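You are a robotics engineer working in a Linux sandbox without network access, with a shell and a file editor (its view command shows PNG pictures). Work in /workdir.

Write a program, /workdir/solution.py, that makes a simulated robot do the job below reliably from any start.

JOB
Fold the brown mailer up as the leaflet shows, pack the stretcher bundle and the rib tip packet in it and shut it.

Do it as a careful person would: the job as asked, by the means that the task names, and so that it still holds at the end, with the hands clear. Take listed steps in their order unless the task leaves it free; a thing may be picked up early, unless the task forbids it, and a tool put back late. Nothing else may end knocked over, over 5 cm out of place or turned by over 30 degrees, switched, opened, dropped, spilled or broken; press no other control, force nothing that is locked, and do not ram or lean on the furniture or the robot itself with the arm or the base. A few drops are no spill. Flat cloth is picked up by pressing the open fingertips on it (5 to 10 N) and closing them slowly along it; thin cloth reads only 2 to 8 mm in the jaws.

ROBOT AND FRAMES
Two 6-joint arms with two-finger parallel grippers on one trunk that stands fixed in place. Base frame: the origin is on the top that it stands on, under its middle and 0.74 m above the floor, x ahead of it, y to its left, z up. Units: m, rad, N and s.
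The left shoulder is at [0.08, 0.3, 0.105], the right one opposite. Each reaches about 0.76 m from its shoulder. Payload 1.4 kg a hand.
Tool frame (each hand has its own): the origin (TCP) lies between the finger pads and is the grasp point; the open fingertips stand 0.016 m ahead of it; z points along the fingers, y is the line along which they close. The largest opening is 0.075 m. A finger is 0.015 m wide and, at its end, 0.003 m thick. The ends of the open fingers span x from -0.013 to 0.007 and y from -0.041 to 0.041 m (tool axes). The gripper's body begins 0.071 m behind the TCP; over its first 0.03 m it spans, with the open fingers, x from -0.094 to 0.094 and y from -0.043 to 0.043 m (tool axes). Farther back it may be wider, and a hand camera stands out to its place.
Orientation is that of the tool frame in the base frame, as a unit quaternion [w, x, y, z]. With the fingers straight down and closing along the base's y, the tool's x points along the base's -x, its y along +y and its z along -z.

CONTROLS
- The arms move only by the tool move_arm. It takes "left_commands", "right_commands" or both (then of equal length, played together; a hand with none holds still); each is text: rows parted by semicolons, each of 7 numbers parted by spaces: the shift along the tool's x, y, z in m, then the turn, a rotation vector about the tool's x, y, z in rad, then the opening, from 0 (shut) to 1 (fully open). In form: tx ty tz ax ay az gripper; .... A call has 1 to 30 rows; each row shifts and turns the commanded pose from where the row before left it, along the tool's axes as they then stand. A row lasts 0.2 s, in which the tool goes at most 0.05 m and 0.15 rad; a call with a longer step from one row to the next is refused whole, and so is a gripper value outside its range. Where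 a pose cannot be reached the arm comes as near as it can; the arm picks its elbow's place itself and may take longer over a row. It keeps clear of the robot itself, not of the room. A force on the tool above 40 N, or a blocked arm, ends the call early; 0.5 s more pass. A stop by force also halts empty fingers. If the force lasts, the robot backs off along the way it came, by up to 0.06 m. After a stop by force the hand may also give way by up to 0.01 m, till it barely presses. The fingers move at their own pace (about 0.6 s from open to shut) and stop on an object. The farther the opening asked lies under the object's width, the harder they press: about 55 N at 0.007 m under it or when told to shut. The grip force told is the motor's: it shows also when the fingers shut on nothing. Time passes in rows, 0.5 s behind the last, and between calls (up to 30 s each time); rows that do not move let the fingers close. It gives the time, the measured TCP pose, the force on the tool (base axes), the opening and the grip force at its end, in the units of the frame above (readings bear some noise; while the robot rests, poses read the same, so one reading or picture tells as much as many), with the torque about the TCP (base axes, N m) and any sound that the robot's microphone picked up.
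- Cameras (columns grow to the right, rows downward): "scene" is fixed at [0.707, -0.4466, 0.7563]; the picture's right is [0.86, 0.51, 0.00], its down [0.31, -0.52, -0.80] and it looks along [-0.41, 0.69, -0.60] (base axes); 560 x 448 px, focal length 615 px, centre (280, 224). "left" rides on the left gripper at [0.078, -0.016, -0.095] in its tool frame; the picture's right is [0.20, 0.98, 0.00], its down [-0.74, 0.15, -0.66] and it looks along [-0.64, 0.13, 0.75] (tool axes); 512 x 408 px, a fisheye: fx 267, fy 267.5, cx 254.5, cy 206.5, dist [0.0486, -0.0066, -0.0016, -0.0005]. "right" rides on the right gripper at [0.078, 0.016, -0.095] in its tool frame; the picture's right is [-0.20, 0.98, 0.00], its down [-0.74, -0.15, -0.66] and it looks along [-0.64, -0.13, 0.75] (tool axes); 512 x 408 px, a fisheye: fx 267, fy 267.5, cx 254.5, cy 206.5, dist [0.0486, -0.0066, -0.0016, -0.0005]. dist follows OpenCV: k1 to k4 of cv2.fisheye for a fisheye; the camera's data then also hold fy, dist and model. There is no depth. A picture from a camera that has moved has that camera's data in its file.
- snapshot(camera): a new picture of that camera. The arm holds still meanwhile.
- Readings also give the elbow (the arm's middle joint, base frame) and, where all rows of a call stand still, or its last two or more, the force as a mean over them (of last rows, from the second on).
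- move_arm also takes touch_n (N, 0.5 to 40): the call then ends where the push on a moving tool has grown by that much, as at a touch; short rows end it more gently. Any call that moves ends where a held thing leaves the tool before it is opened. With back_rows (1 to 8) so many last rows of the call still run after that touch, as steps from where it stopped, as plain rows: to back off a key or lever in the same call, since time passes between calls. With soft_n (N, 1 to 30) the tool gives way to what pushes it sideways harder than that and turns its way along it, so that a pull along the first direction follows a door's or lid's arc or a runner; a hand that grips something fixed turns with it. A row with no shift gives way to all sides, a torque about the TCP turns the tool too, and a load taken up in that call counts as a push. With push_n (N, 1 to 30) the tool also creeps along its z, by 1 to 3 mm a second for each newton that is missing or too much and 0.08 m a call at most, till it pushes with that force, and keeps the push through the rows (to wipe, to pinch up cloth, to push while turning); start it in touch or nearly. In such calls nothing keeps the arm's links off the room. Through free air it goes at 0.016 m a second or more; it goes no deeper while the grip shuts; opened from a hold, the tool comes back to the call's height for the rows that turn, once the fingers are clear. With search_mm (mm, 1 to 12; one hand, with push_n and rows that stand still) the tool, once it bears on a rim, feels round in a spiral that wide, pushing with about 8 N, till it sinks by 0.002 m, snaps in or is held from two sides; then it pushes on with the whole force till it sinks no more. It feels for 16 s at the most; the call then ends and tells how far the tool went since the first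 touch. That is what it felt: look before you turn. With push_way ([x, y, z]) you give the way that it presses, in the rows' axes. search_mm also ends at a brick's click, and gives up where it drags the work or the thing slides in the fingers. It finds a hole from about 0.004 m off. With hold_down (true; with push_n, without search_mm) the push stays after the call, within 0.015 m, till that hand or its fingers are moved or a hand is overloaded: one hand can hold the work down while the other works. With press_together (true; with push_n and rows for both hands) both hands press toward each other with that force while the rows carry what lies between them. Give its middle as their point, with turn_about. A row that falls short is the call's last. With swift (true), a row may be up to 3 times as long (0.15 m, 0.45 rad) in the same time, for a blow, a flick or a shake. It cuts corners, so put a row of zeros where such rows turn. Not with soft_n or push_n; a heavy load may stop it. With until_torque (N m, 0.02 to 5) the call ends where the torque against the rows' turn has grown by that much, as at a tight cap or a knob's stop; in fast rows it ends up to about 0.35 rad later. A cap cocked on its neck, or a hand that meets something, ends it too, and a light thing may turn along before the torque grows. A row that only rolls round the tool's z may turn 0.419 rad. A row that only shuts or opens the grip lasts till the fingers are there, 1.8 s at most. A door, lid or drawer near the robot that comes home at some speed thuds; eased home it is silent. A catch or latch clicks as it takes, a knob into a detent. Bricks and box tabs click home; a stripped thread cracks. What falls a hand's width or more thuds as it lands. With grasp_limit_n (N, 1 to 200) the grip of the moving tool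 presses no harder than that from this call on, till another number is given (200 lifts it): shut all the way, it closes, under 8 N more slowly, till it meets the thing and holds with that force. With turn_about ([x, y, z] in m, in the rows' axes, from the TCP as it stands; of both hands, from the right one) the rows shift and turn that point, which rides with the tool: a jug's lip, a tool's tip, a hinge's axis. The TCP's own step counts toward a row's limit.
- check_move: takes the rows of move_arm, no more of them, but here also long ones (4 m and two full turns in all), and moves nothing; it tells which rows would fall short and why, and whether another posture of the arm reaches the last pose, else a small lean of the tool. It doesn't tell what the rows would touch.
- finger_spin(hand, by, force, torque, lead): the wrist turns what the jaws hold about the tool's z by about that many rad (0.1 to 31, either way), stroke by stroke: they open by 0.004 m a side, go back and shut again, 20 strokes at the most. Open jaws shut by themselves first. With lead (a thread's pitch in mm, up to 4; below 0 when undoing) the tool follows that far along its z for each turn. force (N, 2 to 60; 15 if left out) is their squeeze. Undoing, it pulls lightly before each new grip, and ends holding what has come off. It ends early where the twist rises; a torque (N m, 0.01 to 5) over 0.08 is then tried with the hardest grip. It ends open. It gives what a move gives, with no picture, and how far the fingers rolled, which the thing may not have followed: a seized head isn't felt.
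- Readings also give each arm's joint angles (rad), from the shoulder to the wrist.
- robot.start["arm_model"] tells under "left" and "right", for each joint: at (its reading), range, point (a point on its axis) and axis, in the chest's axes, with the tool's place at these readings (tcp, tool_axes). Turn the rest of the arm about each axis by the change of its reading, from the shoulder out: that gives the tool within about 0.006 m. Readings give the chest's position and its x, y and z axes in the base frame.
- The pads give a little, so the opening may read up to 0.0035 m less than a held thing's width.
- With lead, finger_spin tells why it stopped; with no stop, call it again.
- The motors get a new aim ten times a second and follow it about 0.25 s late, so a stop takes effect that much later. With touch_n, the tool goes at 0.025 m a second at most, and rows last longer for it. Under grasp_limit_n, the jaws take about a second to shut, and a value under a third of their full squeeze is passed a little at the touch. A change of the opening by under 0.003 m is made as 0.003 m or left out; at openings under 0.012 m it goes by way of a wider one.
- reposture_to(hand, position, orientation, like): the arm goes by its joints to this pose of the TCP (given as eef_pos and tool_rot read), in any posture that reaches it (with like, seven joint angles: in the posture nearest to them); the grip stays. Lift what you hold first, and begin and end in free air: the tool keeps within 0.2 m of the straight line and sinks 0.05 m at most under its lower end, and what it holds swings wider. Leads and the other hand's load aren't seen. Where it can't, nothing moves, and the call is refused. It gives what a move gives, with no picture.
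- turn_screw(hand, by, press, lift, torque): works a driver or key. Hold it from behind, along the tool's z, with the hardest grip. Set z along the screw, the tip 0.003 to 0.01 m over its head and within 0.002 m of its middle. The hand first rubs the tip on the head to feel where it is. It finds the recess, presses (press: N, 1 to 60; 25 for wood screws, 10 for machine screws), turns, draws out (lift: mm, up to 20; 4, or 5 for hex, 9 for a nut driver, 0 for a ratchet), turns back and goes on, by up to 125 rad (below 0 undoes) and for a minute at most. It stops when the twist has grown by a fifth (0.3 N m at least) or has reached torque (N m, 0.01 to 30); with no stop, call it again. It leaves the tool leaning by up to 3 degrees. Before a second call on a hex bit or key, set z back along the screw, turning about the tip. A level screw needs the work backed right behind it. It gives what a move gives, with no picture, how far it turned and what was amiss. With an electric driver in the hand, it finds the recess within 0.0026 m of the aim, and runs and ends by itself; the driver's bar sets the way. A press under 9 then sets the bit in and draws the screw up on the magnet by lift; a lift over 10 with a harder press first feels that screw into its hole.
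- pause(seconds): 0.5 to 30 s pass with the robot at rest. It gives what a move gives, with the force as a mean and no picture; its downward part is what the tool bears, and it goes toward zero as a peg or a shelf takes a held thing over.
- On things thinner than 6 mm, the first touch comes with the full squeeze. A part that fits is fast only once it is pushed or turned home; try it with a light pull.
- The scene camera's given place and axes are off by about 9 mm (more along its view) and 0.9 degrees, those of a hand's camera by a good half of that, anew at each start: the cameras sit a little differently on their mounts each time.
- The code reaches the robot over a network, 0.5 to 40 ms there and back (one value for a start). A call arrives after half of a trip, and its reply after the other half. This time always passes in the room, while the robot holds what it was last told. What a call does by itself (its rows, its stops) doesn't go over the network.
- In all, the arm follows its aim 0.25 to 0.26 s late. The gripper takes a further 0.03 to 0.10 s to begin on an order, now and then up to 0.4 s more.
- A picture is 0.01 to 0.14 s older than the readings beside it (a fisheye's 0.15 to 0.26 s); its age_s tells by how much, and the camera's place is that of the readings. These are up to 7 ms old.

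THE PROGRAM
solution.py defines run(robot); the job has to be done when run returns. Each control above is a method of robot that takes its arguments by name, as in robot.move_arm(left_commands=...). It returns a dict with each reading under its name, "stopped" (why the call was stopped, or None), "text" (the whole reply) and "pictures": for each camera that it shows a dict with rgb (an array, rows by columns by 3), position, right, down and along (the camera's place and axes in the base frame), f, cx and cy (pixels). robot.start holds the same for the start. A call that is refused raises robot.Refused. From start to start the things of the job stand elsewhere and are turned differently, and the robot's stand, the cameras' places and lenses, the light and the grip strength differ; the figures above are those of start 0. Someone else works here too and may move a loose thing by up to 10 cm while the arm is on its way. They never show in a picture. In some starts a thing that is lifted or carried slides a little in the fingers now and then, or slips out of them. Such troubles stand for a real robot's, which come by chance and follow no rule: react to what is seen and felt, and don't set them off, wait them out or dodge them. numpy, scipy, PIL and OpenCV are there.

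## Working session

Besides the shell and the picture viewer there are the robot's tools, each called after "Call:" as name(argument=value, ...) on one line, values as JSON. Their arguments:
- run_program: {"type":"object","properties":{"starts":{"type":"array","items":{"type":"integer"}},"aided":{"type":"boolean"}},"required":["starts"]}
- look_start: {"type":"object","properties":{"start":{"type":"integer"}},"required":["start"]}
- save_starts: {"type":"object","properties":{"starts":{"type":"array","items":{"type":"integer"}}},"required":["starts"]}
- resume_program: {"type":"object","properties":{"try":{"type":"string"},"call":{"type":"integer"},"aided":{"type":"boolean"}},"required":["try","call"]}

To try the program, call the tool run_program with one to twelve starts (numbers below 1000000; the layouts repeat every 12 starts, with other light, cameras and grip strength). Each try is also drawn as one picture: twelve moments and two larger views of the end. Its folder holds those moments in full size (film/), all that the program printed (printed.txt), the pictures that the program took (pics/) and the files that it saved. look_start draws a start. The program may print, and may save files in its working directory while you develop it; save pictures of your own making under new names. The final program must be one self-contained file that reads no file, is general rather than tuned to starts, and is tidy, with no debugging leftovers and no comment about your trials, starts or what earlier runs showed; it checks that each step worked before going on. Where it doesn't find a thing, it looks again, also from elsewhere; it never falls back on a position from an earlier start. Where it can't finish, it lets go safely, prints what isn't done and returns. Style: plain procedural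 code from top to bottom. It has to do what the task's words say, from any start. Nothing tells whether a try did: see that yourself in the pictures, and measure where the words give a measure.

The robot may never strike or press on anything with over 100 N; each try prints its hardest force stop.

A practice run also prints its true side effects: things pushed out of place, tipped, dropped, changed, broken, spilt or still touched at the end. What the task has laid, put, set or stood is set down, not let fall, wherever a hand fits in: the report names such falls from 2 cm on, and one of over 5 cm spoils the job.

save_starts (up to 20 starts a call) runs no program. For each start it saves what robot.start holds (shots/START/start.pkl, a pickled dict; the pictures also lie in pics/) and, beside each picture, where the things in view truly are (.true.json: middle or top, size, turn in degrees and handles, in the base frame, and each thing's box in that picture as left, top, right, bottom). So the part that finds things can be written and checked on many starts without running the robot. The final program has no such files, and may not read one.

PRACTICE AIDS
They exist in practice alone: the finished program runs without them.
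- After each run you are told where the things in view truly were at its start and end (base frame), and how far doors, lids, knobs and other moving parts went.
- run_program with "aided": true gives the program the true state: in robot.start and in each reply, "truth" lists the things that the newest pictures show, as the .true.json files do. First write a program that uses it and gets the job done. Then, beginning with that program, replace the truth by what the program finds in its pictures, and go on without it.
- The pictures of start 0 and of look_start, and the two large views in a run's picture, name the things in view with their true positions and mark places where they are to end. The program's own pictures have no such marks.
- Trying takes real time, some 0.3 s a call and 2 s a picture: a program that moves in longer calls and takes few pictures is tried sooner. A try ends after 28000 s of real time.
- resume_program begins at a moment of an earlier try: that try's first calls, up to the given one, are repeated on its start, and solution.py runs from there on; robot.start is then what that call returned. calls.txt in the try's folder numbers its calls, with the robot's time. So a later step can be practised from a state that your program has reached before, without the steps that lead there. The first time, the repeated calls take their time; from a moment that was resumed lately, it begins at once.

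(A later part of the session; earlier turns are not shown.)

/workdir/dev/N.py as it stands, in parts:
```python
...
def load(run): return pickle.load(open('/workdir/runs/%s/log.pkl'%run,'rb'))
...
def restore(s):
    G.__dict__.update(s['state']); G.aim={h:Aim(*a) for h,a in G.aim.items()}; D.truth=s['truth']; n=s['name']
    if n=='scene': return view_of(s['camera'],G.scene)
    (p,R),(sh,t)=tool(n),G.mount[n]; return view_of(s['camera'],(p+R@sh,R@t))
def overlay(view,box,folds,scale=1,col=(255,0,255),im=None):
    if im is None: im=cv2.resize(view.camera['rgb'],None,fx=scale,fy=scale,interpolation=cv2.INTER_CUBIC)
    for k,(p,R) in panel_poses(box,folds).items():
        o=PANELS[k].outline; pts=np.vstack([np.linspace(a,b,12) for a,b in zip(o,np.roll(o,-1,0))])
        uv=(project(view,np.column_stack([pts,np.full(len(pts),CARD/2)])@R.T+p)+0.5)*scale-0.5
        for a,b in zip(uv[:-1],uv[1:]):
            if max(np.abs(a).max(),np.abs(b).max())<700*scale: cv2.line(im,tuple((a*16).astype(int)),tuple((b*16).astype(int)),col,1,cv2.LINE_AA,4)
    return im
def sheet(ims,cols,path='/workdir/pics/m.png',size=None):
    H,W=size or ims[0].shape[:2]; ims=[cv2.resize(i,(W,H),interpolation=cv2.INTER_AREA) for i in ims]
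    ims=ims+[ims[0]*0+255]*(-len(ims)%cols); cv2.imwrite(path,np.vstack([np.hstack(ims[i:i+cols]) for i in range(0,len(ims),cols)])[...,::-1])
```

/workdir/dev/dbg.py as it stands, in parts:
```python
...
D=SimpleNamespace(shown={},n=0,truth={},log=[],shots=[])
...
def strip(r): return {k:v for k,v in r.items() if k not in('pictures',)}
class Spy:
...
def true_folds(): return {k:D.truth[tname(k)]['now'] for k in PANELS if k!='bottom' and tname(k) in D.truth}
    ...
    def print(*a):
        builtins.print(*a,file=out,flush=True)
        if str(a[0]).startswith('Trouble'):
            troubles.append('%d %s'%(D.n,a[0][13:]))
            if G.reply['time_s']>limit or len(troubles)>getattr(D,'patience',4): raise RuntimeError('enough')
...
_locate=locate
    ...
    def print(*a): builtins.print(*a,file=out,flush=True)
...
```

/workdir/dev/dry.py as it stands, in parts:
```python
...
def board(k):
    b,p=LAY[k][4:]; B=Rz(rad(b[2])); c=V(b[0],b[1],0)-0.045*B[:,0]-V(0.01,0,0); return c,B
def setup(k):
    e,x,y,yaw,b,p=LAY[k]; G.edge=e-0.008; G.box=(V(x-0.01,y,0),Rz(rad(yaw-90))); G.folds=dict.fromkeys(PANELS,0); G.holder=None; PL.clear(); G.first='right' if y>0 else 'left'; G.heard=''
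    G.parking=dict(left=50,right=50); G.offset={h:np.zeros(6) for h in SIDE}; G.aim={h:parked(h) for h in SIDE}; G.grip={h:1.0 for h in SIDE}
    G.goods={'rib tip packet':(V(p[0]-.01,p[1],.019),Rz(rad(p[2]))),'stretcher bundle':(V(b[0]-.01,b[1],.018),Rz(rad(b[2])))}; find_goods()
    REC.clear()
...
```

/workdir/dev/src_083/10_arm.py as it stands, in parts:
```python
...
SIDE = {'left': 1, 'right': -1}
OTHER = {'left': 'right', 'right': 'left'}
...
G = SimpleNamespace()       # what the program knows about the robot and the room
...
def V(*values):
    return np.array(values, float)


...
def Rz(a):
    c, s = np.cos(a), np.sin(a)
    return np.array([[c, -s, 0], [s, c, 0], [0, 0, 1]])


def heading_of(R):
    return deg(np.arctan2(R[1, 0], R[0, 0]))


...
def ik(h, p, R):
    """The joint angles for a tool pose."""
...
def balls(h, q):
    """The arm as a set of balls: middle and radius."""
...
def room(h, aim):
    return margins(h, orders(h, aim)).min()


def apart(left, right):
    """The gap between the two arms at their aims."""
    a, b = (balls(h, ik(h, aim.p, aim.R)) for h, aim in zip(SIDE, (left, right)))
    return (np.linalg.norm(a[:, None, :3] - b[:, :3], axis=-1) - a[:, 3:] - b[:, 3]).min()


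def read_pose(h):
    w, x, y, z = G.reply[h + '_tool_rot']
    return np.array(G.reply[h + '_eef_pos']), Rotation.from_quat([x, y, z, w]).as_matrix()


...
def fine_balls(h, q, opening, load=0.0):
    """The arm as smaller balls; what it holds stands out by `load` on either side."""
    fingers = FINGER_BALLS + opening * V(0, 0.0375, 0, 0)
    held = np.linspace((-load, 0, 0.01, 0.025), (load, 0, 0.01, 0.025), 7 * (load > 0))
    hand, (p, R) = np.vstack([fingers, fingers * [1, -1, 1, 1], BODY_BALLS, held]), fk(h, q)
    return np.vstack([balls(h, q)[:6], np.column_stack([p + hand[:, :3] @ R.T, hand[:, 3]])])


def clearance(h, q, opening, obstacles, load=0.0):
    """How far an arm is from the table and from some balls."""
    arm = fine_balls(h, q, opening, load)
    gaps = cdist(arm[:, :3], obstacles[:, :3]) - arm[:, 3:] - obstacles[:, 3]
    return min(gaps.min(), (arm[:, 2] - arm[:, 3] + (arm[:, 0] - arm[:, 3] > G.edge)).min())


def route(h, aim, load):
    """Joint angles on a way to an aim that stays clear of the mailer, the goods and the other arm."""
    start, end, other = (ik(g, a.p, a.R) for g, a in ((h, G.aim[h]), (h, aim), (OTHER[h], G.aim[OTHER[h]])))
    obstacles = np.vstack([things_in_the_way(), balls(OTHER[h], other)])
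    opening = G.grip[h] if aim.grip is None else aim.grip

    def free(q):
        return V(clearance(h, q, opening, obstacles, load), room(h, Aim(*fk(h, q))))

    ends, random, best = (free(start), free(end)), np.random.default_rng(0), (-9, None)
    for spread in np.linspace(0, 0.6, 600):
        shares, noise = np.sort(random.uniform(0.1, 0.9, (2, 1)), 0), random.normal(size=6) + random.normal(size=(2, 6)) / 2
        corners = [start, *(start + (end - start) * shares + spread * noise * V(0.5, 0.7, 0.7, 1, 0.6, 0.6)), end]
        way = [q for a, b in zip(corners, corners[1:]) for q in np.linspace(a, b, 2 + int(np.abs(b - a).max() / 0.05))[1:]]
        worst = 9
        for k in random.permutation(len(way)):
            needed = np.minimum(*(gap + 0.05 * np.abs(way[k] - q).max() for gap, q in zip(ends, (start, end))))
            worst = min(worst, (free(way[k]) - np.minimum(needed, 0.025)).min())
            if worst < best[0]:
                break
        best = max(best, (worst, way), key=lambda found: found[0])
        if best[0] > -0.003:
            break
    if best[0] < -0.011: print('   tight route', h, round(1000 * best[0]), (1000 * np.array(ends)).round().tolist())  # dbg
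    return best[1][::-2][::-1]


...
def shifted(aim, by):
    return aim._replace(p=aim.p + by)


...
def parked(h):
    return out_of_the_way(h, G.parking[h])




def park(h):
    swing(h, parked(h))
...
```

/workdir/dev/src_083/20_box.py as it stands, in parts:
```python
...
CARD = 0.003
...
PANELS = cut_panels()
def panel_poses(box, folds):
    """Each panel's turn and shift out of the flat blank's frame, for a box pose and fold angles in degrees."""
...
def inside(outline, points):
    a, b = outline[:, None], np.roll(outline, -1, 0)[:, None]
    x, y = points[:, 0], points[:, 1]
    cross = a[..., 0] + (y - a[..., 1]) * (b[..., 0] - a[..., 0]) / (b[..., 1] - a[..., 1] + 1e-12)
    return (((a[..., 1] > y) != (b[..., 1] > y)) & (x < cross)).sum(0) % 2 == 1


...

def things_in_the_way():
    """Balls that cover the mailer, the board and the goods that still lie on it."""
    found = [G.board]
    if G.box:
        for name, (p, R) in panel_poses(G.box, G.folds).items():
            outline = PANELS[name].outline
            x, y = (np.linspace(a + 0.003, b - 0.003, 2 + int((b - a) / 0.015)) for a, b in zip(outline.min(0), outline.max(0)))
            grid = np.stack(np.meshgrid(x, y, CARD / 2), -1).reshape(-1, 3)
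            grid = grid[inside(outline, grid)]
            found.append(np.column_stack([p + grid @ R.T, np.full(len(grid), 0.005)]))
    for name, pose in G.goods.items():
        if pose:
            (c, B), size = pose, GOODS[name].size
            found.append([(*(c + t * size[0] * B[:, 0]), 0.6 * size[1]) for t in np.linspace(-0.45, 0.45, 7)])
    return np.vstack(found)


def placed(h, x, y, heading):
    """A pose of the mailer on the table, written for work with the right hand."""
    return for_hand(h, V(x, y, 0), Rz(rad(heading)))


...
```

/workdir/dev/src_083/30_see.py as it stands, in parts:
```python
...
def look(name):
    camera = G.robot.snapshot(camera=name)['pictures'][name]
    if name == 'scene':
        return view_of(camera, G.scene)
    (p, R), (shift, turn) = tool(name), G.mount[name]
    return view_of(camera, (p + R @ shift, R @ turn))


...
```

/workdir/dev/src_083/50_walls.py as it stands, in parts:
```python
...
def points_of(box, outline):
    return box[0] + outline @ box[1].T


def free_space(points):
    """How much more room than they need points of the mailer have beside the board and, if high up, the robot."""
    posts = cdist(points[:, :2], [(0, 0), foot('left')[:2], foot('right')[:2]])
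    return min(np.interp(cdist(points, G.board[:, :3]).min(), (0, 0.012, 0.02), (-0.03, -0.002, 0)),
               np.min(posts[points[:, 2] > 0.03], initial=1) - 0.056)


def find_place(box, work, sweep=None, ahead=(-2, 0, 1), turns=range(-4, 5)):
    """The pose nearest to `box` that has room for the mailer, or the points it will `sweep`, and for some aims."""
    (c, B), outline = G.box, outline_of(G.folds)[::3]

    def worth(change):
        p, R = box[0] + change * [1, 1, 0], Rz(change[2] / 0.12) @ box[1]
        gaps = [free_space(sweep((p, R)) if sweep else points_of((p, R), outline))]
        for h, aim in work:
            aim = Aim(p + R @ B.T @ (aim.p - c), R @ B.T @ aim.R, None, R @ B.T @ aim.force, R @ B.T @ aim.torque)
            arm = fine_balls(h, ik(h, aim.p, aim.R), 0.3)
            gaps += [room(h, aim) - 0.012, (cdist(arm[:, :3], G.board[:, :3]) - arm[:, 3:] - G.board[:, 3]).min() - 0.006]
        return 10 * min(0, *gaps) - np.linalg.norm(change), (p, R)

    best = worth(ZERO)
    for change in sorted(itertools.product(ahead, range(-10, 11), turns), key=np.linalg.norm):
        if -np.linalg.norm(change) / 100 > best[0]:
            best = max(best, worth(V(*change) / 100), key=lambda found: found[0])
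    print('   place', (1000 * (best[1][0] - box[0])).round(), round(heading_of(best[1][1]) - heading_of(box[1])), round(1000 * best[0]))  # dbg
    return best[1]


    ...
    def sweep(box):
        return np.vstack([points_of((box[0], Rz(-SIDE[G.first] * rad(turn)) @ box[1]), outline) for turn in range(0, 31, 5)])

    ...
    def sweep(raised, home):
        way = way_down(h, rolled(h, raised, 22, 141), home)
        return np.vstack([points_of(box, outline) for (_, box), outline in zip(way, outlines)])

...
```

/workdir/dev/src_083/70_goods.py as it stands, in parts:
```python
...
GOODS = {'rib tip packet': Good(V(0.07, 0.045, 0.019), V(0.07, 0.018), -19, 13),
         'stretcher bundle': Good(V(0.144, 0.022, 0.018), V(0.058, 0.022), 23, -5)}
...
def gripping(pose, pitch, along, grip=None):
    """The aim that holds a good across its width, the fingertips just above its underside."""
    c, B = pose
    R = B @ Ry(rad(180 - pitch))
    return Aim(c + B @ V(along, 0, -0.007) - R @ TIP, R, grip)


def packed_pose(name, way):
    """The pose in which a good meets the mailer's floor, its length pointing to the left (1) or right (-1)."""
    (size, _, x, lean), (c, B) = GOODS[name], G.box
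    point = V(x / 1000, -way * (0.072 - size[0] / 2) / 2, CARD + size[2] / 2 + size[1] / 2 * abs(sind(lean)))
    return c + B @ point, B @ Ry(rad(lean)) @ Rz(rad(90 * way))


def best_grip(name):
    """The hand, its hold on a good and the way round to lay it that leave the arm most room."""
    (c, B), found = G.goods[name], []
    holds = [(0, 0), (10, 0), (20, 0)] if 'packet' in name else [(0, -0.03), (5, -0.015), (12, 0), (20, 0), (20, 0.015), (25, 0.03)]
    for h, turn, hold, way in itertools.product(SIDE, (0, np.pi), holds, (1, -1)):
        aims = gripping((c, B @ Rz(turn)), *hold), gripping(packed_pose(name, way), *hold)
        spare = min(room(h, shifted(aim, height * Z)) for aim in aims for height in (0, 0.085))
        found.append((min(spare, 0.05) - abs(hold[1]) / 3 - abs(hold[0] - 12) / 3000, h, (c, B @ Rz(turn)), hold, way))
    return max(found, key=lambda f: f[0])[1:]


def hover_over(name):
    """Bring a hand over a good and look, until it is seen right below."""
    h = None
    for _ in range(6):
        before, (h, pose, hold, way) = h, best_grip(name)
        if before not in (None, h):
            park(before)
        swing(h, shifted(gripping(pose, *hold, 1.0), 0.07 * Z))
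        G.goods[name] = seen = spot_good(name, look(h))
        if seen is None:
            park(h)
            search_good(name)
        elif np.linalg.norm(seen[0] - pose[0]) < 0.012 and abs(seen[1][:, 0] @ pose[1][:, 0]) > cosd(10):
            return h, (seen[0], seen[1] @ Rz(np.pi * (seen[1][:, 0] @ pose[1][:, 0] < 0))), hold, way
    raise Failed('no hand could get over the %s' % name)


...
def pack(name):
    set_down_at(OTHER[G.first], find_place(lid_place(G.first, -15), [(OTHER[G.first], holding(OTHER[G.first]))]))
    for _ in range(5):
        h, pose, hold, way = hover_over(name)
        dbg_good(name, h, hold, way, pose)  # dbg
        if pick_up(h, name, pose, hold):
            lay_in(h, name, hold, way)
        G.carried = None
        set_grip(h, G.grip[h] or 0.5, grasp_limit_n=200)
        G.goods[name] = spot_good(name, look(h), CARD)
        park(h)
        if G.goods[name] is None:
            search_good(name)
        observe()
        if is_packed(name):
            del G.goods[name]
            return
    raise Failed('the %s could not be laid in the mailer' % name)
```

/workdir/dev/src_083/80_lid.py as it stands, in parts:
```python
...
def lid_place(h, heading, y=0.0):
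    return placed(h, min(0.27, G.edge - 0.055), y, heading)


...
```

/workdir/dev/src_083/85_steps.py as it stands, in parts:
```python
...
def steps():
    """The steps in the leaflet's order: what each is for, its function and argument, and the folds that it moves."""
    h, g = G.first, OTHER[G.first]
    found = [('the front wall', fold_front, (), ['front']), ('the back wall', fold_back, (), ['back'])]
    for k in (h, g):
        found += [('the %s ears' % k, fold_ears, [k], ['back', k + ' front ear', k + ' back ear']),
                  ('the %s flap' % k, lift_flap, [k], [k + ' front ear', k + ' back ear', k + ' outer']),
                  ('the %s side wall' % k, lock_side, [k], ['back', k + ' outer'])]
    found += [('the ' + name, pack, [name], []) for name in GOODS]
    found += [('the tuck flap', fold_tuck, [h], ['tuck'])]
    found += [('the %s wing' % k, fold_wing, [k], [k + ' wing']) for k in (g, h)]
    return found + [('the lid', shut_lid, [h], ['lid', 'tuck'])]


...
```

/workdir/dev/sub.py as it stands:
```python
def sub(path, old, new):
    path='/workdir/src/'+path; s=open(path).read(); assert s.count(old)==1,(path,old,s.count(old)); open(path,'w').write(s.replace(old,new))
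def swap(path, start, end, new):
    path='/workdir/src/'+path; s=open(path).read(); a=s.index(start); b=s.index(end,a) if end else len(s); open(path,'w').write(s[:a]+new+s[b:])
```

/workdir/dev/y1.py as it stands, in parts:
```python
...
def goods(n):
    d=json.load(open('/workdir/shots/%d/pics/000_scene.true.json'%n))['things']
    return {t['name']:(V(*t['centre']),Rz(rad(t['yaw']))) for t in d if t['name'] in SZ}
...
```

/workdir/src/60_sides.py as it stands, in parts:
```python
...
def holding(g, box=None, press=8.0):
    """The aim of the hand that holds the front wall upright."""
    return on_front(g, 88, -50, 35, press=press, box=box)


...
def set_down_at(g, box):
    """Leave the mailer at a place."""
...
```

```bash
cd /workdir/dev; python3 - <<'E'
from sub import *
sub('85_steps.py',"['back', k + ' outer'])]","['back', k + ' outer', k + ' top', k + ' inner'])]")
f='10_arm.py'
swap(f,"def apart(left, right):","def read_pose",'''def gap(a, b):
    """The least distance between two sets of balls."""
    return (cdist(a[:, :3], b[:, :3]) - a[:, 3:] - b[:, 3]).min()


def apart(left, right):
    """The gap between the two arms at their aims."""
    return gap(*(balls(h, ik(h, aim.p, aim.R)) for h, aim in zip(SIDE, (left, right))))


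''')
sub(f,'''    gaps = cdist(arm[:, :3], obstacles[:, :3]) - arm[:, 3:] - obstacles[:, 3]
    return min(gaps.min(), (''','''    return min(gap(arm, obstacles), (''')
sub(f,"*(gap + 0.05 * np.abs(way[k] - q).max() for gap, q in zip(ends, (start, end)))","*(spare + 0.05 * np.abs(way[k] - q).max() for spare, q in zip(ends, (start, end)))")
sub(f,"G.parking[h])\n\n\n\n\ndef park","G.parking[h])\n\n\ndef park")
f='20_box.py'
swap(f,"def things_in_the_way():","    for name, pose in G.goods.items():",'''def mailer_balls():
    found = []
    for name, (p, R) in panel_poses(G.box, G.folds).items():
        outline = PANELS[name].outline
        x, y = (np.linspace(a + 0.003, b - 0.003, 2 + int((b - a) / 0.015)) for a, b in zip(outline.min(0), outline.max(0)))
        grid = np.stack(np.meshgrid(x, y, CARD / 2), -1).reshape(-1, 3)
        grid = grid[inside(outline, grid)]
        found.append(np.column_stack([p + grid @ R.T, np.full(len(grid), 0.005)]))
    return np.vstack(found)


def things_in_the_way():
    """Balls that cover the mailer, the board and the goods that still lie on it."""
    found = [G.board, mailer_balls()] if G.box else [G.board]
''')
f='50_walls.py'
sub(f,'''def find_place(box, work, sweep=None, ahead=(-2, 0, 1), turns=range(-4, 5)):
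    """The pose nearest to `box` that has room for the mailer, or the points it will `sweep`, and for some aims."""''','''def find_place(box, work, sweep=None, ahead=(-2, 0, 1), turns=range(-4, 5), avoid=None):
    """The pose nearest to `box` that has room for the mailer, or the points it will `sweep`, and for some aims on it.

    The mailer also keeps away from the balls in `avoid`."""''')
sub(f,'''        gaps = [free_space(sweep((p, R)) if sweep else points_of((p, R), outline))]
''','''        points = sweep((p, R)) if sweep else points_of((p, R), outline)
        gaps = [free_space(points), 0 if avoid is None else gap(np.insert(points, 3, 0.025, 1), avoid)]
''')
sub(f,'''            arm = fine_balls(h, ik(h, aim.p, aim.R), 0.3)
            gaps += [room(h, aim) - 0.012, (cdist(arm[:, :3], G.board[:, :3]) - arm[:, 3:] - G.board[:, 3]).min() - 0.006]
''','''            gaps += [room(h, aim) - 0.012, gap(fine_balls(h, ik(h, aim.p, aim.R), 0.3), G.board) - 0.006]
''')
f='70_goods.py'
swap(f,"def best_grip(name):","def hover_over",'''def picking(h, pose, hold):
    """The balls that an arm fills on its way down to a good."""
    aim = gripping(pose, *hold)
    return np.vstack([fine_balls(h, ik(h, aim.p + height * Z, aim.R), 1.0) for height in (0, 0.04, 0.085)])


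def best_grip(name, obstacles):
    """The hand, its hold on a good and the way round to lay it that leave the arm most room."""
    (c, B), found = G.goods[name], []
    holds = [(0, 0), (10, 0), (20, 0)] if 'packet' in name else [(0, -0.03), (5, -0.015), (12, 0), (20, 0), (20, 0.015), (25, 0.03)]
    for h, turn, hold, way in itertools.product(SIDE, (0, np.pi), holds, (1, -1)):
        pose = c, B @ Rz(turn)
        aims = gripping(pose, *hold), gripping(packed_pose(name, way), *hold)
        spare = [room(h, shifted(aim, height * Z)) for aim in aims for height in (0, 0.085)]
        spare += [3 * gap(picking(h, pose, hold), obstacles) - 0.02]
        found.append((min(*spare, 0.05) - abs(hold[1]) / 3 - abs(hold[0] - 12) / 3000, h, pose, hold, way))
    return max(found, key=lambda f: f[0])[1:]


def packing_place(name):
    """Where the mailer is in easy reach, and out of the way of the hand that picks up a good."""
    g = OTHER[G.first]
    hands = np.vstack([picking(*best_grip(name, G.board - V(0, 0, 1, 0))[:3]) for name in G.goods])
    return find_place(lid_place(G.first, -15), [(g, holding(g))], avoid=hands)


''')
sub(f,"h, best_grip(name)\n","h, best_grip(name, mailer_balls())\n")
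sub(f,"set_down_at(OTHER[G.first], find_place(lid_place(G.first, -15), [(OTHER[G.first], holding(OTHER[G.first]))]))","set_down_at(OTHER[G.first], packing_place())")
sub(f,"def packing_place(name):","def packing_place():")
E
grep -n "gap\b" ../src/*.py | grep -v "gap(" | head; cat > c3.py <<'E'
from dry import *
import N
for k in (1,10,7,5,9):
    setup(k); G.folds={n:0 if 'wing' in n or n in('lid','tuck','bottom') else 90 for n in PANELS}
    G.box=placed(OTHER[G.first],0.26,0.03,15)
    for name in list(GOODS):
        D.tag='the '+name; G.box=packing_place(); h,pose,hold,way=best_grip(name,mailer_balls())
        aims=gripping(pose,*hold),gripping(packed_pose(name,way),*hold)
        print(k,name,(1000*G.box[0]).round(),round(heading_of(G.box[1])),h,hold,way,[round(1000*room(h,shifted(a,z*Z))) for a in aims for z in (0,.085)],round(1000*gap(picking(h,pose,hold),mailer_balls())),PL[-1:])
        del G.goods[name]
E
python3 c3.py
```

```text
../src/10_arm.py:167:    """The gap between the two arms at their aims."""
../src/30_see.py:158:    for gap in (0.001, 0.005):
../src/30_see.py:159:        free &= first_hit(poses, view.p, unit(points + gap * away - view.p))[0] < 0
1 rib tip packet [222. -30.   0.] 25 right (20, 0) 1 [83, 83, 131, 56] 13 ['rib tip packet -20,-30,10:-126']
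1 stretcher bundle [242. -30.   0.] 20 left (20, 0) -1 [13, 13, 143, 143] 27 ['stretcher bundle 0,-30,5:-32']
10 rib tip packet [280. -50.   0.] 20 left (10, 0) -1 [67, 67, 142, 61] 26 ['rib tip packet 10,-50,5:-52']
10 stretcher bundle [280. -10.   0.] 1 left (12, 0) -1 [16, 16, 186, 106] 19 ['stretcher bundle 10,-10,-14:-33']
7 rib tip packet [270.   0.   0.] -15 left (20, 0) -1 [90, 90, 138, 57] 210 []
7 stretcher bundle [270.   0.   0.] -15 left (12, 0) -1 [67, 67, 180, 105] 233 []
5 rib tip packet [245.   0.   0.] -15 left (20, 0) -1 [54, 54, 150, 69] 192 []
5 stretcher bundle [245.   0.   0.] -15 left (12, 0) -1 [116, 110, 155, 111] 298 []
9 rib tip packet [270.   0.   0.] -15 left (20, 0) -1 [133, 52, 138, 57] 291 []
9 stretcher bundle [270.   0.   0.] -15 left (12, 0) -1 [-2, -2, 180, 105] 216 []
```

```bash
cd /workdir; sed -n '/== 9 /,/== 10 /p' runs/083_start158/log.txt | cut -c1-170 | sed -E 's/ +/ /g' | head -64
```

```text
269 == 9 the stretcher bundle done t=613 box 261,-2,0 th -16 |fw=89? bw=89? Lfe=90? Lbe=90 Low=90 Lwt=82 Liw=97 Rfe=90 Rbe=90 Row=90 Rwt=81 Riw=98
 place [0. 0. 0.] 0 0
 271 L 173/210 m0.09 moved 5 err [6 0 0] 1.8 dq [-0.2 -0.2 -0.3 -0.5 -0.7 0.3]
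272 before pinch box 261,-2,0 th -16 | | l tip [-52 64 116] err [2 2 0] 1deg w33.5
274 lid held box 262,-2,0 th -16 | | l tip [-53 64 114] err [ 1 2 -2] 1deg w2.2
 276 R 154/181 m0.01 moved 3 err [4 2 0] 2.3 dq [-0.1 -0.1 -0.1 0.2 0.5 -0. ]
278 follow [0. 0. 0.] box 262,-2,0 th -16 | | r tip [-77 -37 212] err [ 0 -2 -1] 1deg w45.4
 tuck angle 3 r 43
279 follow [ 0.1 0.3 -0.1] box 266,-1,0 th -14 |lt=10 | r tip [-59 -36 210] err [ 4 -1 2] 1deg w55.1
 tuck angle 29 r 46
280 follow [-0.1 0.9 -0.8] box 267,-1,0 th -13 |l=2 lt=15 | r tip [-59 -34 204] err [-5 0 7] 1deg w65.9
 tuck angle 38 r 42
281 follow [ 2. 1.5 -3.3] box 268,0,0 th -12 |bw=91 lt=17 | r tip [-59 -31 191] err [-11 4 10] 3deg w69.1
 tuck angle 52 r 32
282 follow [ 4.5 1.1 -5.3] box 270,0,0 th -12 | | r tip [-58 -28 180] err [-12 6 14] 4deg w69.1
 tuck angle 70 r 25
283 follow [ 4.6 0.6 -5.2] box 270,0,0 th -11 | | r tip [-58 -27 177] err [-11 7 17] 4deg w69.1
 tuck angle 77 r 24
284 follow [ 4.5 0.5 -5.3] box 270,1,0 th -11 |lt=18 | r tip [-60 -26 171] err [-10 8 18] 5deg w69.1
 tuck angle 89 r 21
285 follow [ 4.4 0.5 -5.4] box 270,1,0 th -11 | | r tip [-62 -26 167] err [-10 8 19] 5deg w69.1
 tuck angle 100 r 19
286 follow [ 4.2 0.7 -5.6] box 270,1,0 th -11 | | r tip [-62 -26 165] err [-7 8 22] 5deg w69.1
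 tuck angle 106 r 19
287 follow [ 3.7 1.2 -5.8] box 270,1,0 th -11 |lt=17 | r tip [-63 -26 164] err [-4 8 25] 5deg w69.1
 tuck angle 108 r 19
288 follow [ 3.1 1.7 -6. ] box 271,1,0 th -11 |lt=22 | r tip [-73 -31 141] err [-9 3 6] 3deg w69.1
 tuck angle 167 r 30
 294 S 276/368 m0.07 moved 8 err [9 3 0] 3.3 
Trouble with the tuck flap: the fold of the tuck has not held.
294 FAILED box 265,-1,0 th -15 |fw=89? bw=91? lt=6? Lfe=90? Lbe=90? Low=90 Lwt=82 Liw=97 Rfe=90 Rbe=90 Row=90 Rwt=81 Riw=98 | l tip [-136 496 115] err [ 0 -2 0] 1deg w
 297 S 284/363 m0.07 moved 0 err [9 3 0] 3.2 
 place [0. 0. 0.] 0 0
 299 L 177/211 m0.11 moved 5 err [ 6 -2 0] 2.3 dq [-0.3 -0.2 -0.3 -0.5 -0.6 0.2]
300 before pinch box 265,-1,0 th -15 | | l tip [-52 63 116] err [1 1 0] 0deg w34.2
302 lid held box 266,-1,0 th -14 | | l tip [-53 65 113] err [ 1 2 -2] 1deg w2.2
 304 R 128/168 m0.01 moved 5 err [3 3 0] 2.0 dq [-0.2 -0.1 -0. 0.2 0.8 -0.2]
306 follow [0. 0. 0.] box 266,-1,0 th -14 | | r tip [-77 -36 211] err [ 0 -1 -2] 0deg w45.4
 tuck angle 3 r 41
307 follow [ 0. -0. 0.4] box 268,-1,0 th -13 |lt=16 | r tip [-56 -37 208] err [ 7 -2 -1] 2deg w55.1
 tuck angle 34 r 46
308 follow [-0.9 0.5 0.4] box 268,0,0 th -13 |lt=19 | r tip [-59 -35 202] err [-5 0 5] 1deg w65.9
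 tuck angle 41 r 41
309 follow [ 0.7 0.8 -1.4] box 270,0,0 th -12 |lt=21 | r tip [-60 -32 193] err [-11 3 12] 3deg w69.1
 tuck angle 52 r 34
310 follow [ 4.2 1.3 -5.3] box 272,1,0 th -11 |l=4 | r tip [-57 -28 180] err [-10 7 15] 4deg w69.1
 tuck angle 71 r 28
311 follow [ 4.3 0.8 -5.4] box 272,1,0 th -11 |lt=19 | r tip [-59 -26 174] err [-11 8 15] 4deg w69.1
 tuck angle 82 r 24
312 follow [ 4.5 0.4 -5.4] box 273,1,0 th -10 | | r tip [-61 -26 170] err [-11 8 16] 5deg w69.1
 tuck angle 92 r 22
313 follow [ 4.4 0.3 -5.4] box 273,1,0 th -10 | | r tip [-62 -26 166] err [-10 8 17] 5deg w69.1
 tuck angle 104 r 20
314 follow [ 4.3 0.4 -5.5] box 273,1,0 th -10 | | r tip [-62 -26 165] err [-7 8 21] 5deg w69.1
 tuck angle 106 r 20
315 follow [ 3.8 0.9 -5.8] box 273,2,0 th -10 |lt=24 | r tip [-70 -30 146] err [-10 5 7] 4deg w69.1
 tuck angle 156 r 27
316 follow [ 4.6 0.3 -5.2] box 273,2,0 th -10 |lt=22 | r tip [-71 -30 143] err [-7 5 8] 3deg w69.1
 tuck angle 160 r 29
Trouble with the tuck flap: the finger did not get round with the tuck flap.
321 FAILED box 268,0,0 th -13 |fw=90? bw=91? lt=8? Lfe=90? Lbe=90? Low=90 Lwt=82 Liw=97 Rfe=90 Rbe=90 Row=90 Rwt=81 Riw=98 | l tip [-134 494 116] err [ 0 -4 1] 1deg w3
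 324 S 285/361 m0.07 moved 8 err [9 3 0] 3.0 
 place [0. 0. 0.] 0 0
 326 L 173/225 m0.11 moved 5 err [ 6 -1 0] 1.9 dq [-0.2 -0.1 -0.3 -0.4 -0.7 0.4]
```

```bash
cd /workdir/dev; cat > c4.py <<'E'
import sys
from N import *
import N
ims=[]
for a in sys.argv[1:]:
    run,n=a.split(':'); L=load(run); s=[s for s in L['shots'] if s['n']==int(n)][0]; restore(s)
    G.robot=SimpleNamespace(snapshot=lambda camera:dict(pictures={camera:s['camera']}))
    f=N._locate(*s['obs']); h=s['name']
    if h in SIDE and f: G.offset[h]=G.offset[h]+f.offset
    ims.append(overlay(look(h),G.box,f.folds if f else G.folds,1.5))
    if f: print(a,{k:round(v) for k,v in f.folds.items() if k in('lid','tuck','back')},{k:round(v) for k,v in true_folds().items() if k in('lid','tuck','back')})
sheet(ims,2,size=(612,768))
E
grep -A4 "lid held" ../runs/083_start15[69]/log.txt | grep " R " | cut -c1-150; python3 c4.py 083_start158:276 083_start158:304 083_start158:331 083_start156:$(grep -A1 "lid held" ../runs/083_start156/log.txt | grep " R " | awk '{print $1}')
```

```text
../runs/083_start156/log.txt-   268 R 134/179 m0.01 moved 3 err [ 6 -1  0] 1.0  dq [-0.  -0.1 -0.1  0.2  0.1  0. ]
../runs/083_start159/log.txt-   326 R 107/155 m0.01 moved 3 err [2 0 0] -0.3  dq [ 0.  -0.1 -0.   0.3 -0.1  0.2]
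083_start158:276 {'back': 90, 'lid': 0, 'tuck': 0} {'back': 89, 'lid': 1, 'tuck': -1}
083_start158:304 {'back': 90, 'lid': 0, 'tuck': 8} {'back': 90, 'lid': 0, 'tuck': 6}
083_start158:331 {'back': 90, 'lid': 0, 'tuck': 10} {'back': 91, 'lid': 0, 'tuck': 8}
083_start156:268 {'back': 89, 'lid': 0, 'tuck': 0} {'back': 90, 'lid': 0, 'tuck': -1}
```

View /workdir/pics/m.png

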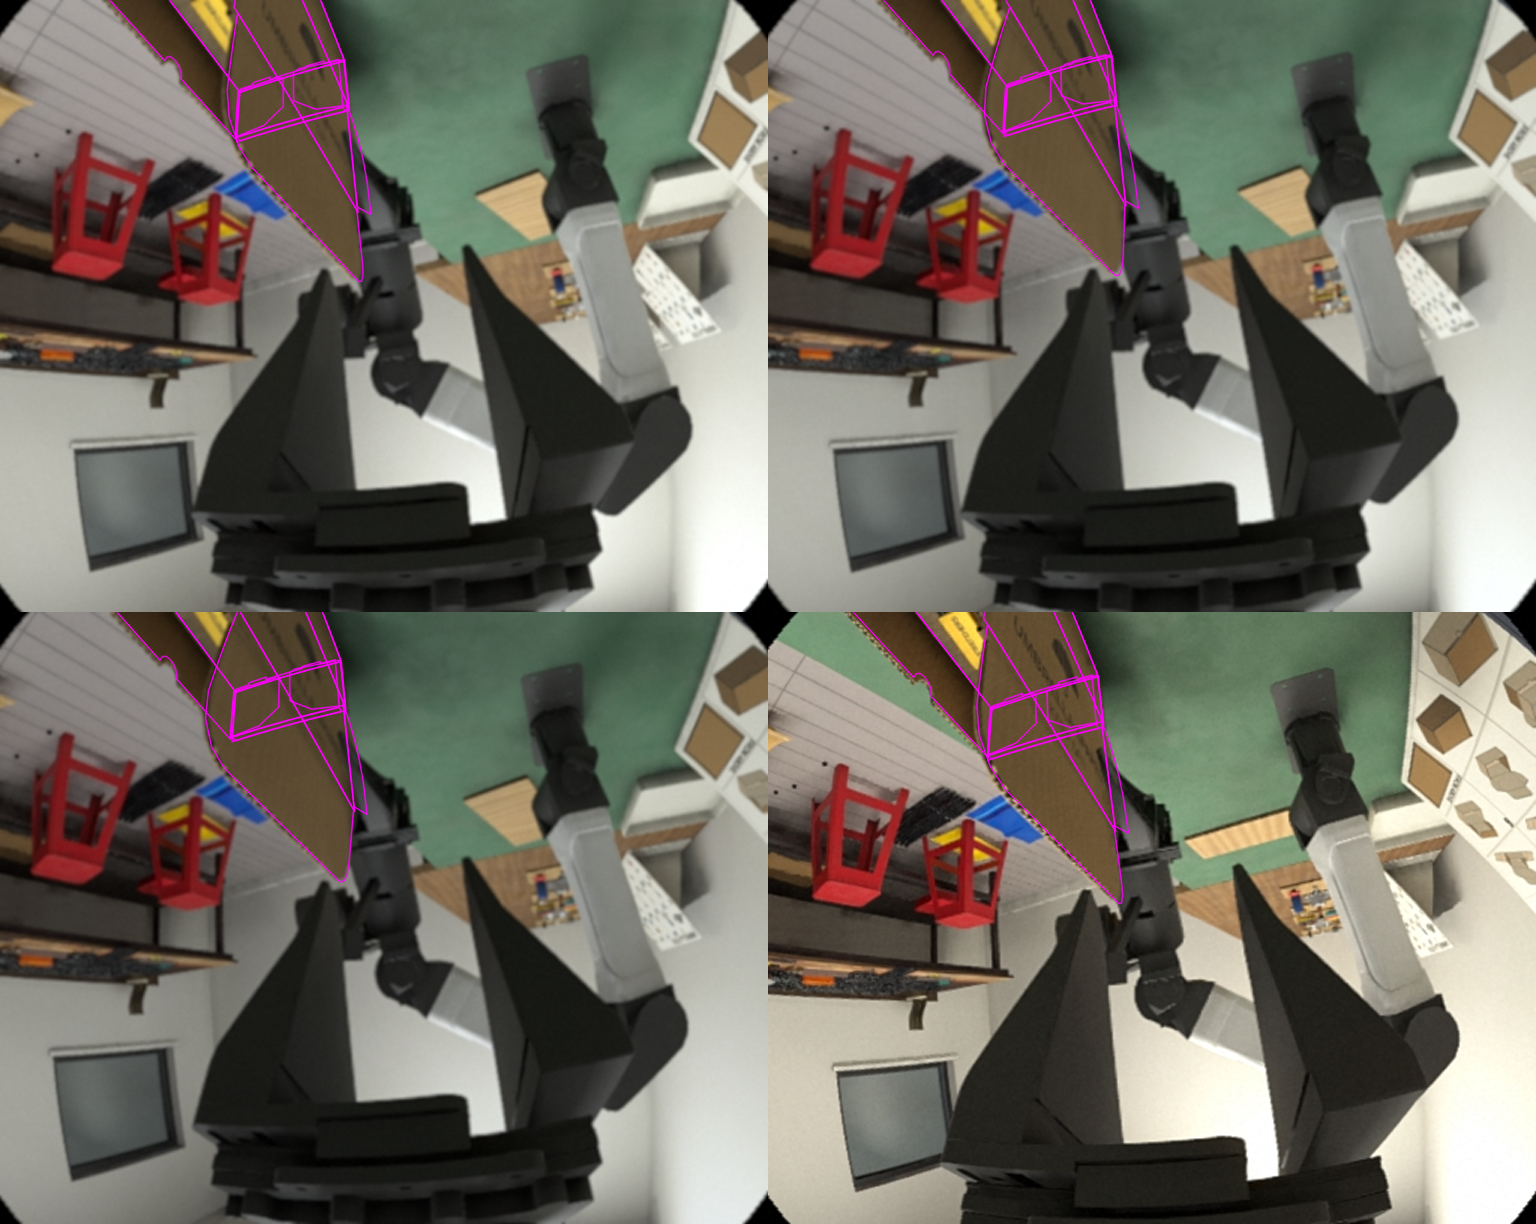

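```bash
cd /workdir; for s in 156 157 159 160 161 162 164 165 167 158; do echo "-- $s"; sed -n '/== 9 /,/== 10 /p' runs/083_start$s/log.txt | grep -E "follow|tuck angle" | tail -20 | python3 -c "
import sys,re
t=sys.stdin.read(); t=t[t.rfind('follow [0. 0. 0.]')-5:]
x0=None
for m in re.finditer(r'follow \[(.*?)\] box (\d+).*?th (-?\d+).*?\|(.*?)\|.*?err \[(.*?)\].*\n.*angle (-?\d+) r (\d+)',t):
    x0=x0 or int(m[2]); e=m[5].split()
    print('a%s/r%s e%s,%s b%+d %s'%(m[6],m[7],e[0],e[2],int(m[2])-x0,m[4].strip().replace('=','')),end=' | ')
print()"; done
```

```text
-- 156

-- 157

-- 159

-- 160

-- 161

-- 162

-- 164

-- 165

-- 167

-- 158
a3/r41 e0,-2 b+0  | a34/r45 e7,-1 b+3 lt18 | a41/r43 e-4,6 b+3 lt22 | a58/r41 e-5,12 b+4 lt40 | a96/r39 e-1,2 b+4 lt96 | a106/r41 e2,1 b+4 lt112 | a118/r57 e12,-9 b+2 lt121 | 
```

```bash
cd /workdir; cat > dev/c5.py <<'E'
import sys,re
for run in sys.argv[1:]:
    t=open('/workdir/runs/%s/log.txt'%run).read(); t=t[t.rfind('lid held'):]; t=t[:t.find('== 10')]
    x0=None; print(run[-3:],end=' ')
    for m in re.finditer(r'follow \[(.*?)\] box (\d+).*?th (-?\d+).*?\|(.*?)\|.*?err \[(.*?)\].*\n.*angle (-?\d+) r (\d+)',t):
        x0=x0 or int(m[2]); e=m[5].split()
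        print('a%s/r%s e%s,%s b%+d %s'%(m[6],m[7],e[0],e[2],int(m[2])-x0,m[4].strip().replace('=','')),end=' | ')
    print()
E
python3 dev/c5.py 083_start{156,157,159,160,161,162,164,165,167}
```

```text
156 a-3/r40 e-3,-3 b+0 lt2 | a25/r41 e1,-1 b+4 l2 lt12 | a41/r44 e-1,7 b+5 lt26 | a69/r45 e4,6 b+5 lt58 | a95/r45 e6,1 b+5 lt91 | a108/r44 e5,-2 b+5 lt106 | a114/r46 e6,-1 b+3 lt112 | a124/r49 e6,-4 b+1 lt122 | 
157 a-1/r38 e-2,-5 b+0  | a27/r41 e2,-3 b+5 bw90 lt10 | a36/r42 e-4,7 b+6 l2 lt16 | a67/r43 e3,7 b+7 lt55 | a94/r43 e6,2 b+7 lt94 | a105/r50 e11,-2 b+5 lt107 | a114/r52 e11,-5 b+4 lt116 | a124/r50 e8,-5 b+3 lt126 | 
159 a2/r43 e-1,0 b+0  | a28/r46 e4,2 b+3 lt10 | a36/r39 e-7,5 b+4 l2 lt13 | a52/r33 e-10,11 b+6 bw91 lt21 | a80/r34 e-3,12 b+6 lt63 | a95/r35 e-1,8 b+6 lt91 | a102/r39 e4,9 b+6 lt102 | a126/r58 e12,-11 b+1 lt127 | 
160 a-1/r40 e-3,-3 b+0  | a27/r42 e2,-1 b+4 l2 lt11 | a37/r41 e-5,6 b+5 bw90 lt17 | a67/r43 e2,7 b+6 lt54 | a98/r43 e5,0 b+6 lt95 | a106/r44 e6,0 b+6 lt106 | a116/r51 e9,-5 b+2 lt116 | 
161 a-1/r41 e-3,-3 b+0  | a26/r44 e1,0 b+4 lt9 | a35/r42 e-6,8 b+5 bw90 l2 lt14 | a53/r36 e-7,12 b+7 lt27 | a84/r34 e-2,9 b+7 lt76 | a94/r34 e-1,9 b+7 lt92 | a110/r50 e10,-1 b+3 lt112 | a126/r58 e11,-11 b+1 lt126 | 
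162 a-3/r40 e-4,-3 b+0 lt3 | a25/r42 e1,-1 b+4 l2 lt10 | a39/r43 e-2,7 b+5 lt24 | a71/r44 e5,4 b+6 bw90 lt65 | a98/r43 e6,0 b+6 lt100 | a104/r43 e6,1 b+6 lt109 | a117/r52 e9,-6 b+2 lt119 | 
164 a0/r42 e-2,-2 b+0  | a26/r44 e2,1 b+3 l2 lt11 | a35/r40 e-7,7 b+4 bw90 lt15 | a60/r38 e-4,9 b+6 lt42 | a91/r40 e2,5 b+6 lt91 | a104/r49 e9,-1 b+5 lt109 | a119/r57 e11,-10 b+1 lt122 | 
165 a-0/r41 e-2,-2 b+0 lt2 | a26/r42 e3,0 b+4 lt12 | a36/r43 e-4,9 b+5 bw90 l2 lt20 | a71/r40 e1,4 b+5 lt62 | a98/r40 e2,1 b+5 lt99 | a104/r45 e7,1 b+5 lt107 | a115/r56 e14,-7 b+3 lt117 | 
167 a-2/r40 e-3,-3 b+0 lt2 | a26/r42 e1,0 b+3 l2 lt11 | a41/r45 e-1,8 b+4 lt24 | a71/r44 e4,4 b+5 lt63 | a94/r43 e5,3 b+5 lt94 | a103/r44 e5,2 b+5 lt106 | a115/r50 e8,-4 b+2 lt117 | 
```

```bash
cd /workdir; cat > dev/c6.py <<'E'
import sys,re
for run in sys.argv[1:]:
    t=open('/workdir/runs/%s/log.txt'%run).read(); t=t[t.rfind('== 12'):] if '== 12' in t else t
    x0=None; print(run[-3:],end=' ')
    for l in t.split('\n'):
        m=re.match(r'\d+ (arc|follow \[(.*?)\]) box (\d+),(-?\d+),(-?\d+).*?th (-?\d+)(.*?)\|(.*?)\|.*?err \[(.*?)\]',l)
        if m:
            x0=x0 or int(m[3]); e=m[9].split(); x=[round(float(v)) for v in m[2].split()] if m[2] else [0,0,0]
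            print('%sf%d,%d e%s,%s b%+d%s %s'%('| ARC '*(m[1]=='arc') or '| ',x[0],x[2],e[0],e[2],int(m[3])-x0,' P'+m[7].split()[1] if m[7].strip() else '',m[8].strip().replace('=','')),end=' ')
        m=re.match(r' +lid angle (-?\d+) r (\d+)',l)
        if m: print('a%s/%s'%(m[1],m[2]),end=' ')
        m=re.match(r'\d+ == 13.* (l=\S+ lt=\S+)',l)
        if m: print('END',m[1])
        if l.startswith('Trouble'): print('\n   ',l[:80])
    print()
E
python3 dev/c6.py 083_start{156,159,161,164,158,162} | cut -c1-900
```

```text
156 | ARC f0,0 e-1,4 b+0 bw90 l7 lt113 | f0,0 e1,1 b+0 l11 lt115 a11/66 | f0,0 e-2,-1 b+1 lt122 a15/64 | f0,0 e-4,0 b+1 l14 a19/63 | f1,0 e-4,0 b+1 l20 a25/64 | f2,-1 e-3,0 b+1 l27 a32/64 | f2,-1 e-3,1 b+1 l33 a38/64 | f3,-1 e0,0 b+1 l42 a47/65 | f3,-1 e1,-1 b+1 l50 lt120 a54/65 | f3,-1 e2,-3 b+1 l58 a61/65 | f3,0 e1,-1 b+1 l64 a66/65 | f0,0 e2,-4 b+1 l68 lt116 a70/63 | f0,1 e1,-3 b+1 l70 lt110 a72/63 | f0,2 e-7,-3 b+1 fw89 lt104 a71/56 | f1,3 e-11,-9 b+1 l84 lt95 a83/50 | f2,4 e-11,-4 b+1 l88 lt92 a86/51 | f3,3 e-1,1 b+12 l91 lt88 a90/61 | f4,2 e-1,0 b+12  a90/61 END l=91? lt=88?

159 | ARC f0,0 e-3,6 b+0 l7 lt114 | f0,0 e0,1 b+0 l9 lt118 a10/66 | f0,0 e-3,-3 b+1 lt125 a15/62 | f1,0 e-5,-2 b+1 l12 a20/62 | f1,0 e-6,-1 b+1 l16 lt128 a24/62 | f2,0 e-6,0 b+1 l22 a31/62 | f3,0 e-5,0 b+1 l28 a37/62 | f4,-1 e-2,-1 b+1 l38 lt125 a46/63 | f4,-1 e0,-2 b+1 l47 lt124 a55/63 | f4,0 e0,-3 b+2 l54 a61/63 | f4,0 e0,-2 b+2 l60 a67/64 | f0,0 e1,-3 b+2 l64 lt120 a69/63 | f0,1 e1,-4 b+2 l68 lt114 a72/63 | f0,2 e-6,-4 b+2 lt105 a72/56 | f1,3 e-12,-7 b+2 l78 lt100 a80/49 | f2,3 e-10,-3 b+3 fw90 l84 lt95 a86/52 | f4,2 e-2,-1 b+12 l91 lt88 a91/61 | f4,2 e-2,-2 b+12  a92/60 END l=91? lt=88?

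161 | ARC f0,0 e-4,9 b+0 l7 lt112 | f0,0 e-2,3 b+0 lt118 a9/67 | f1,-1 e-3,-3 b+0 lt126 a15/61 | f1,0 e-5,-2 b+0 l11 a19/62 | f2,0 e-6,-1 b+0 l15 lt128 a24/61 | f3,0 e-6,-1 b+0 l21 a31/61 | f4,0 e-4,0 b+2 l27 a38/62 | f4,0 e0,0 b+7 l33 a47/65 | f4,0 e1,0 b+7 l42 lt126 a54/66 | f4,0 e3,-2 b+7 l51 lt124 a62/67 | f4,0 e2,-2 b+7 l58 a67/66 | f0,0 e2,-1 b+7 l60 lt123 a68/65 | f0,0 e2,-2 b+6 l64 lt116 a71/64 | f0,1 e-6,-4 b+3 l68 lt106 a73/56 | f0,2 e-15,-5 b+3 l71 lt104 a76/47 | f2,2 e-11,-4 b+3 l83 lt96 a87/51 | f4,1 e-6,-2 b+9 l91 lt89 a93/57 | f5,1 e-6,-3 b+9  a94/57 END l=91? lt=88?

164 | ARC f0,0 e-1,4 b+0 l7 lt109 | f0,0 e0,1 b+0 l10 lt112 a11/66 | f0,0 e-1,0 b+1 l12 lt116 a16/65 | f0,0 e-3,1 b+1 l16 lt118 a20/65 | f1,-1 e-3,1 b+1 l22 a27/65 | f2,-1 e-2,1 b+1 l29 a33/65 | f2,-1 e-1,0 b+1 l36 a40/65 | f2,-1 e0,0 b+1 l44 a47/65 | f2,-1 e1,-1 b+1 l51 lt116 a54/66 | f2,-1 e2,-2 b+1 l58 a61/66 | f2,0 e2,-2 b+1 l65 a68/66 | f0,0 e3,-4 b+0 l69 lt111 a71/64 | f0,1 e1,-4 b+0 fw89 l71 lt104 a73/63 | f0,3 e-9,-3 b+0 l68 a70/54 | f1,2 e-11,-10 b+0 l84 lt95 a83/50 | f2,4 e-5,-3 b+7 l86 lt94 a86/58 | f2,3 e-5,-1 b+7 l91 lt88 a91/57 | f4,2 e-5,-1 b+7  a91/57 END l=91? lt=88?

158 | ARC f0,0 e0,8 b+0 l7 lt109 | f0,0 e2,5 b+0 l13 lt113 a12/70 | f0,-1 e0,0 b+0 lt120 a17/65 | f0,-1 e-4,-3 b+1 l9 lt128 a20/61 | f1,0 e-9,-3 b+3  a22/59 | f2,0 e-11,-1 b+3 l11 a26/59 | f3,0 e3,-6 b+33 l5 lt125 a48/63 | f3,1 e2,-5 b+36 P1 l7 a52/63 | f2,2 e1,-1 b+36 l14 a55/65 | f2,2 e-1,2 b+37 l19 lt127 a57/65 | f2,2 e0,6 b+38 l26 a61/68 | f2,0 e1,5 b+38 lt125 a62/68 | f2,-1 e1,5 b+37  a62/68 | f0,0 e4,6 b+38 lt123 a63/69 | f-1,-2 e-2,9 b+39 l21 a60/66 | f0,-5 e-7,12 b+38 P-4 l23 lt110 a57/62 | f1,-6 e-21,14 b+37 P-17 l35 lt101 a51/51 | f3,-6 e-27,11 b+39 P-25 fw89 bw84 l53 lt98 a56/41 | f4,-6 e-27,17 b+40 P-25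  a58/41 | f4,-5 e-28,12 b+40 P-25  a64/38 END l=8 lt=59

162 | ARC f0,0 e2,9 b+0 l9 lt108 | f0,0 e4,5 b+0 l14 lt113 a14/70 | f-1,0 e0,0 b+0 l11 lt122 a17/65 | f-1,0 e-8,-4 b+0 l8 lt131 a17/59 | f0,0 e-12,-5 b+0  a20/56 | f2,1 e-5,-4 b+14 lt129 a33/60 | f2,1 e-6,-2 b+16 l10 lt127 a37/60 | f3,1 e1,1 b+27 l13 a47/66 | f3,0 e1,3 b+27 l19 a52/68 | f3,0 e0,2 b+27 l26 a58/67 | f3,-1 e-1,3 b+27 l32 a63/66 | f0,0 e-2,4 b+28  a62/64 | f0,-1 e-6,8 b+29 l23 lt121 a58/62 | f1,-3 e-7,11 b+32 l20 lt110 a58/62 | f3,-6 e-8,17 b+37 l17 lt100 a58/63 | f3,-6 e-10,20 b+37 l18 lt96 a61/59 | f2,-6 e-11,25 b+37  a62/59 | f2,-6 e-12,25 b+37 P-2 l21 a62/57 END l=10? lt=76?
```

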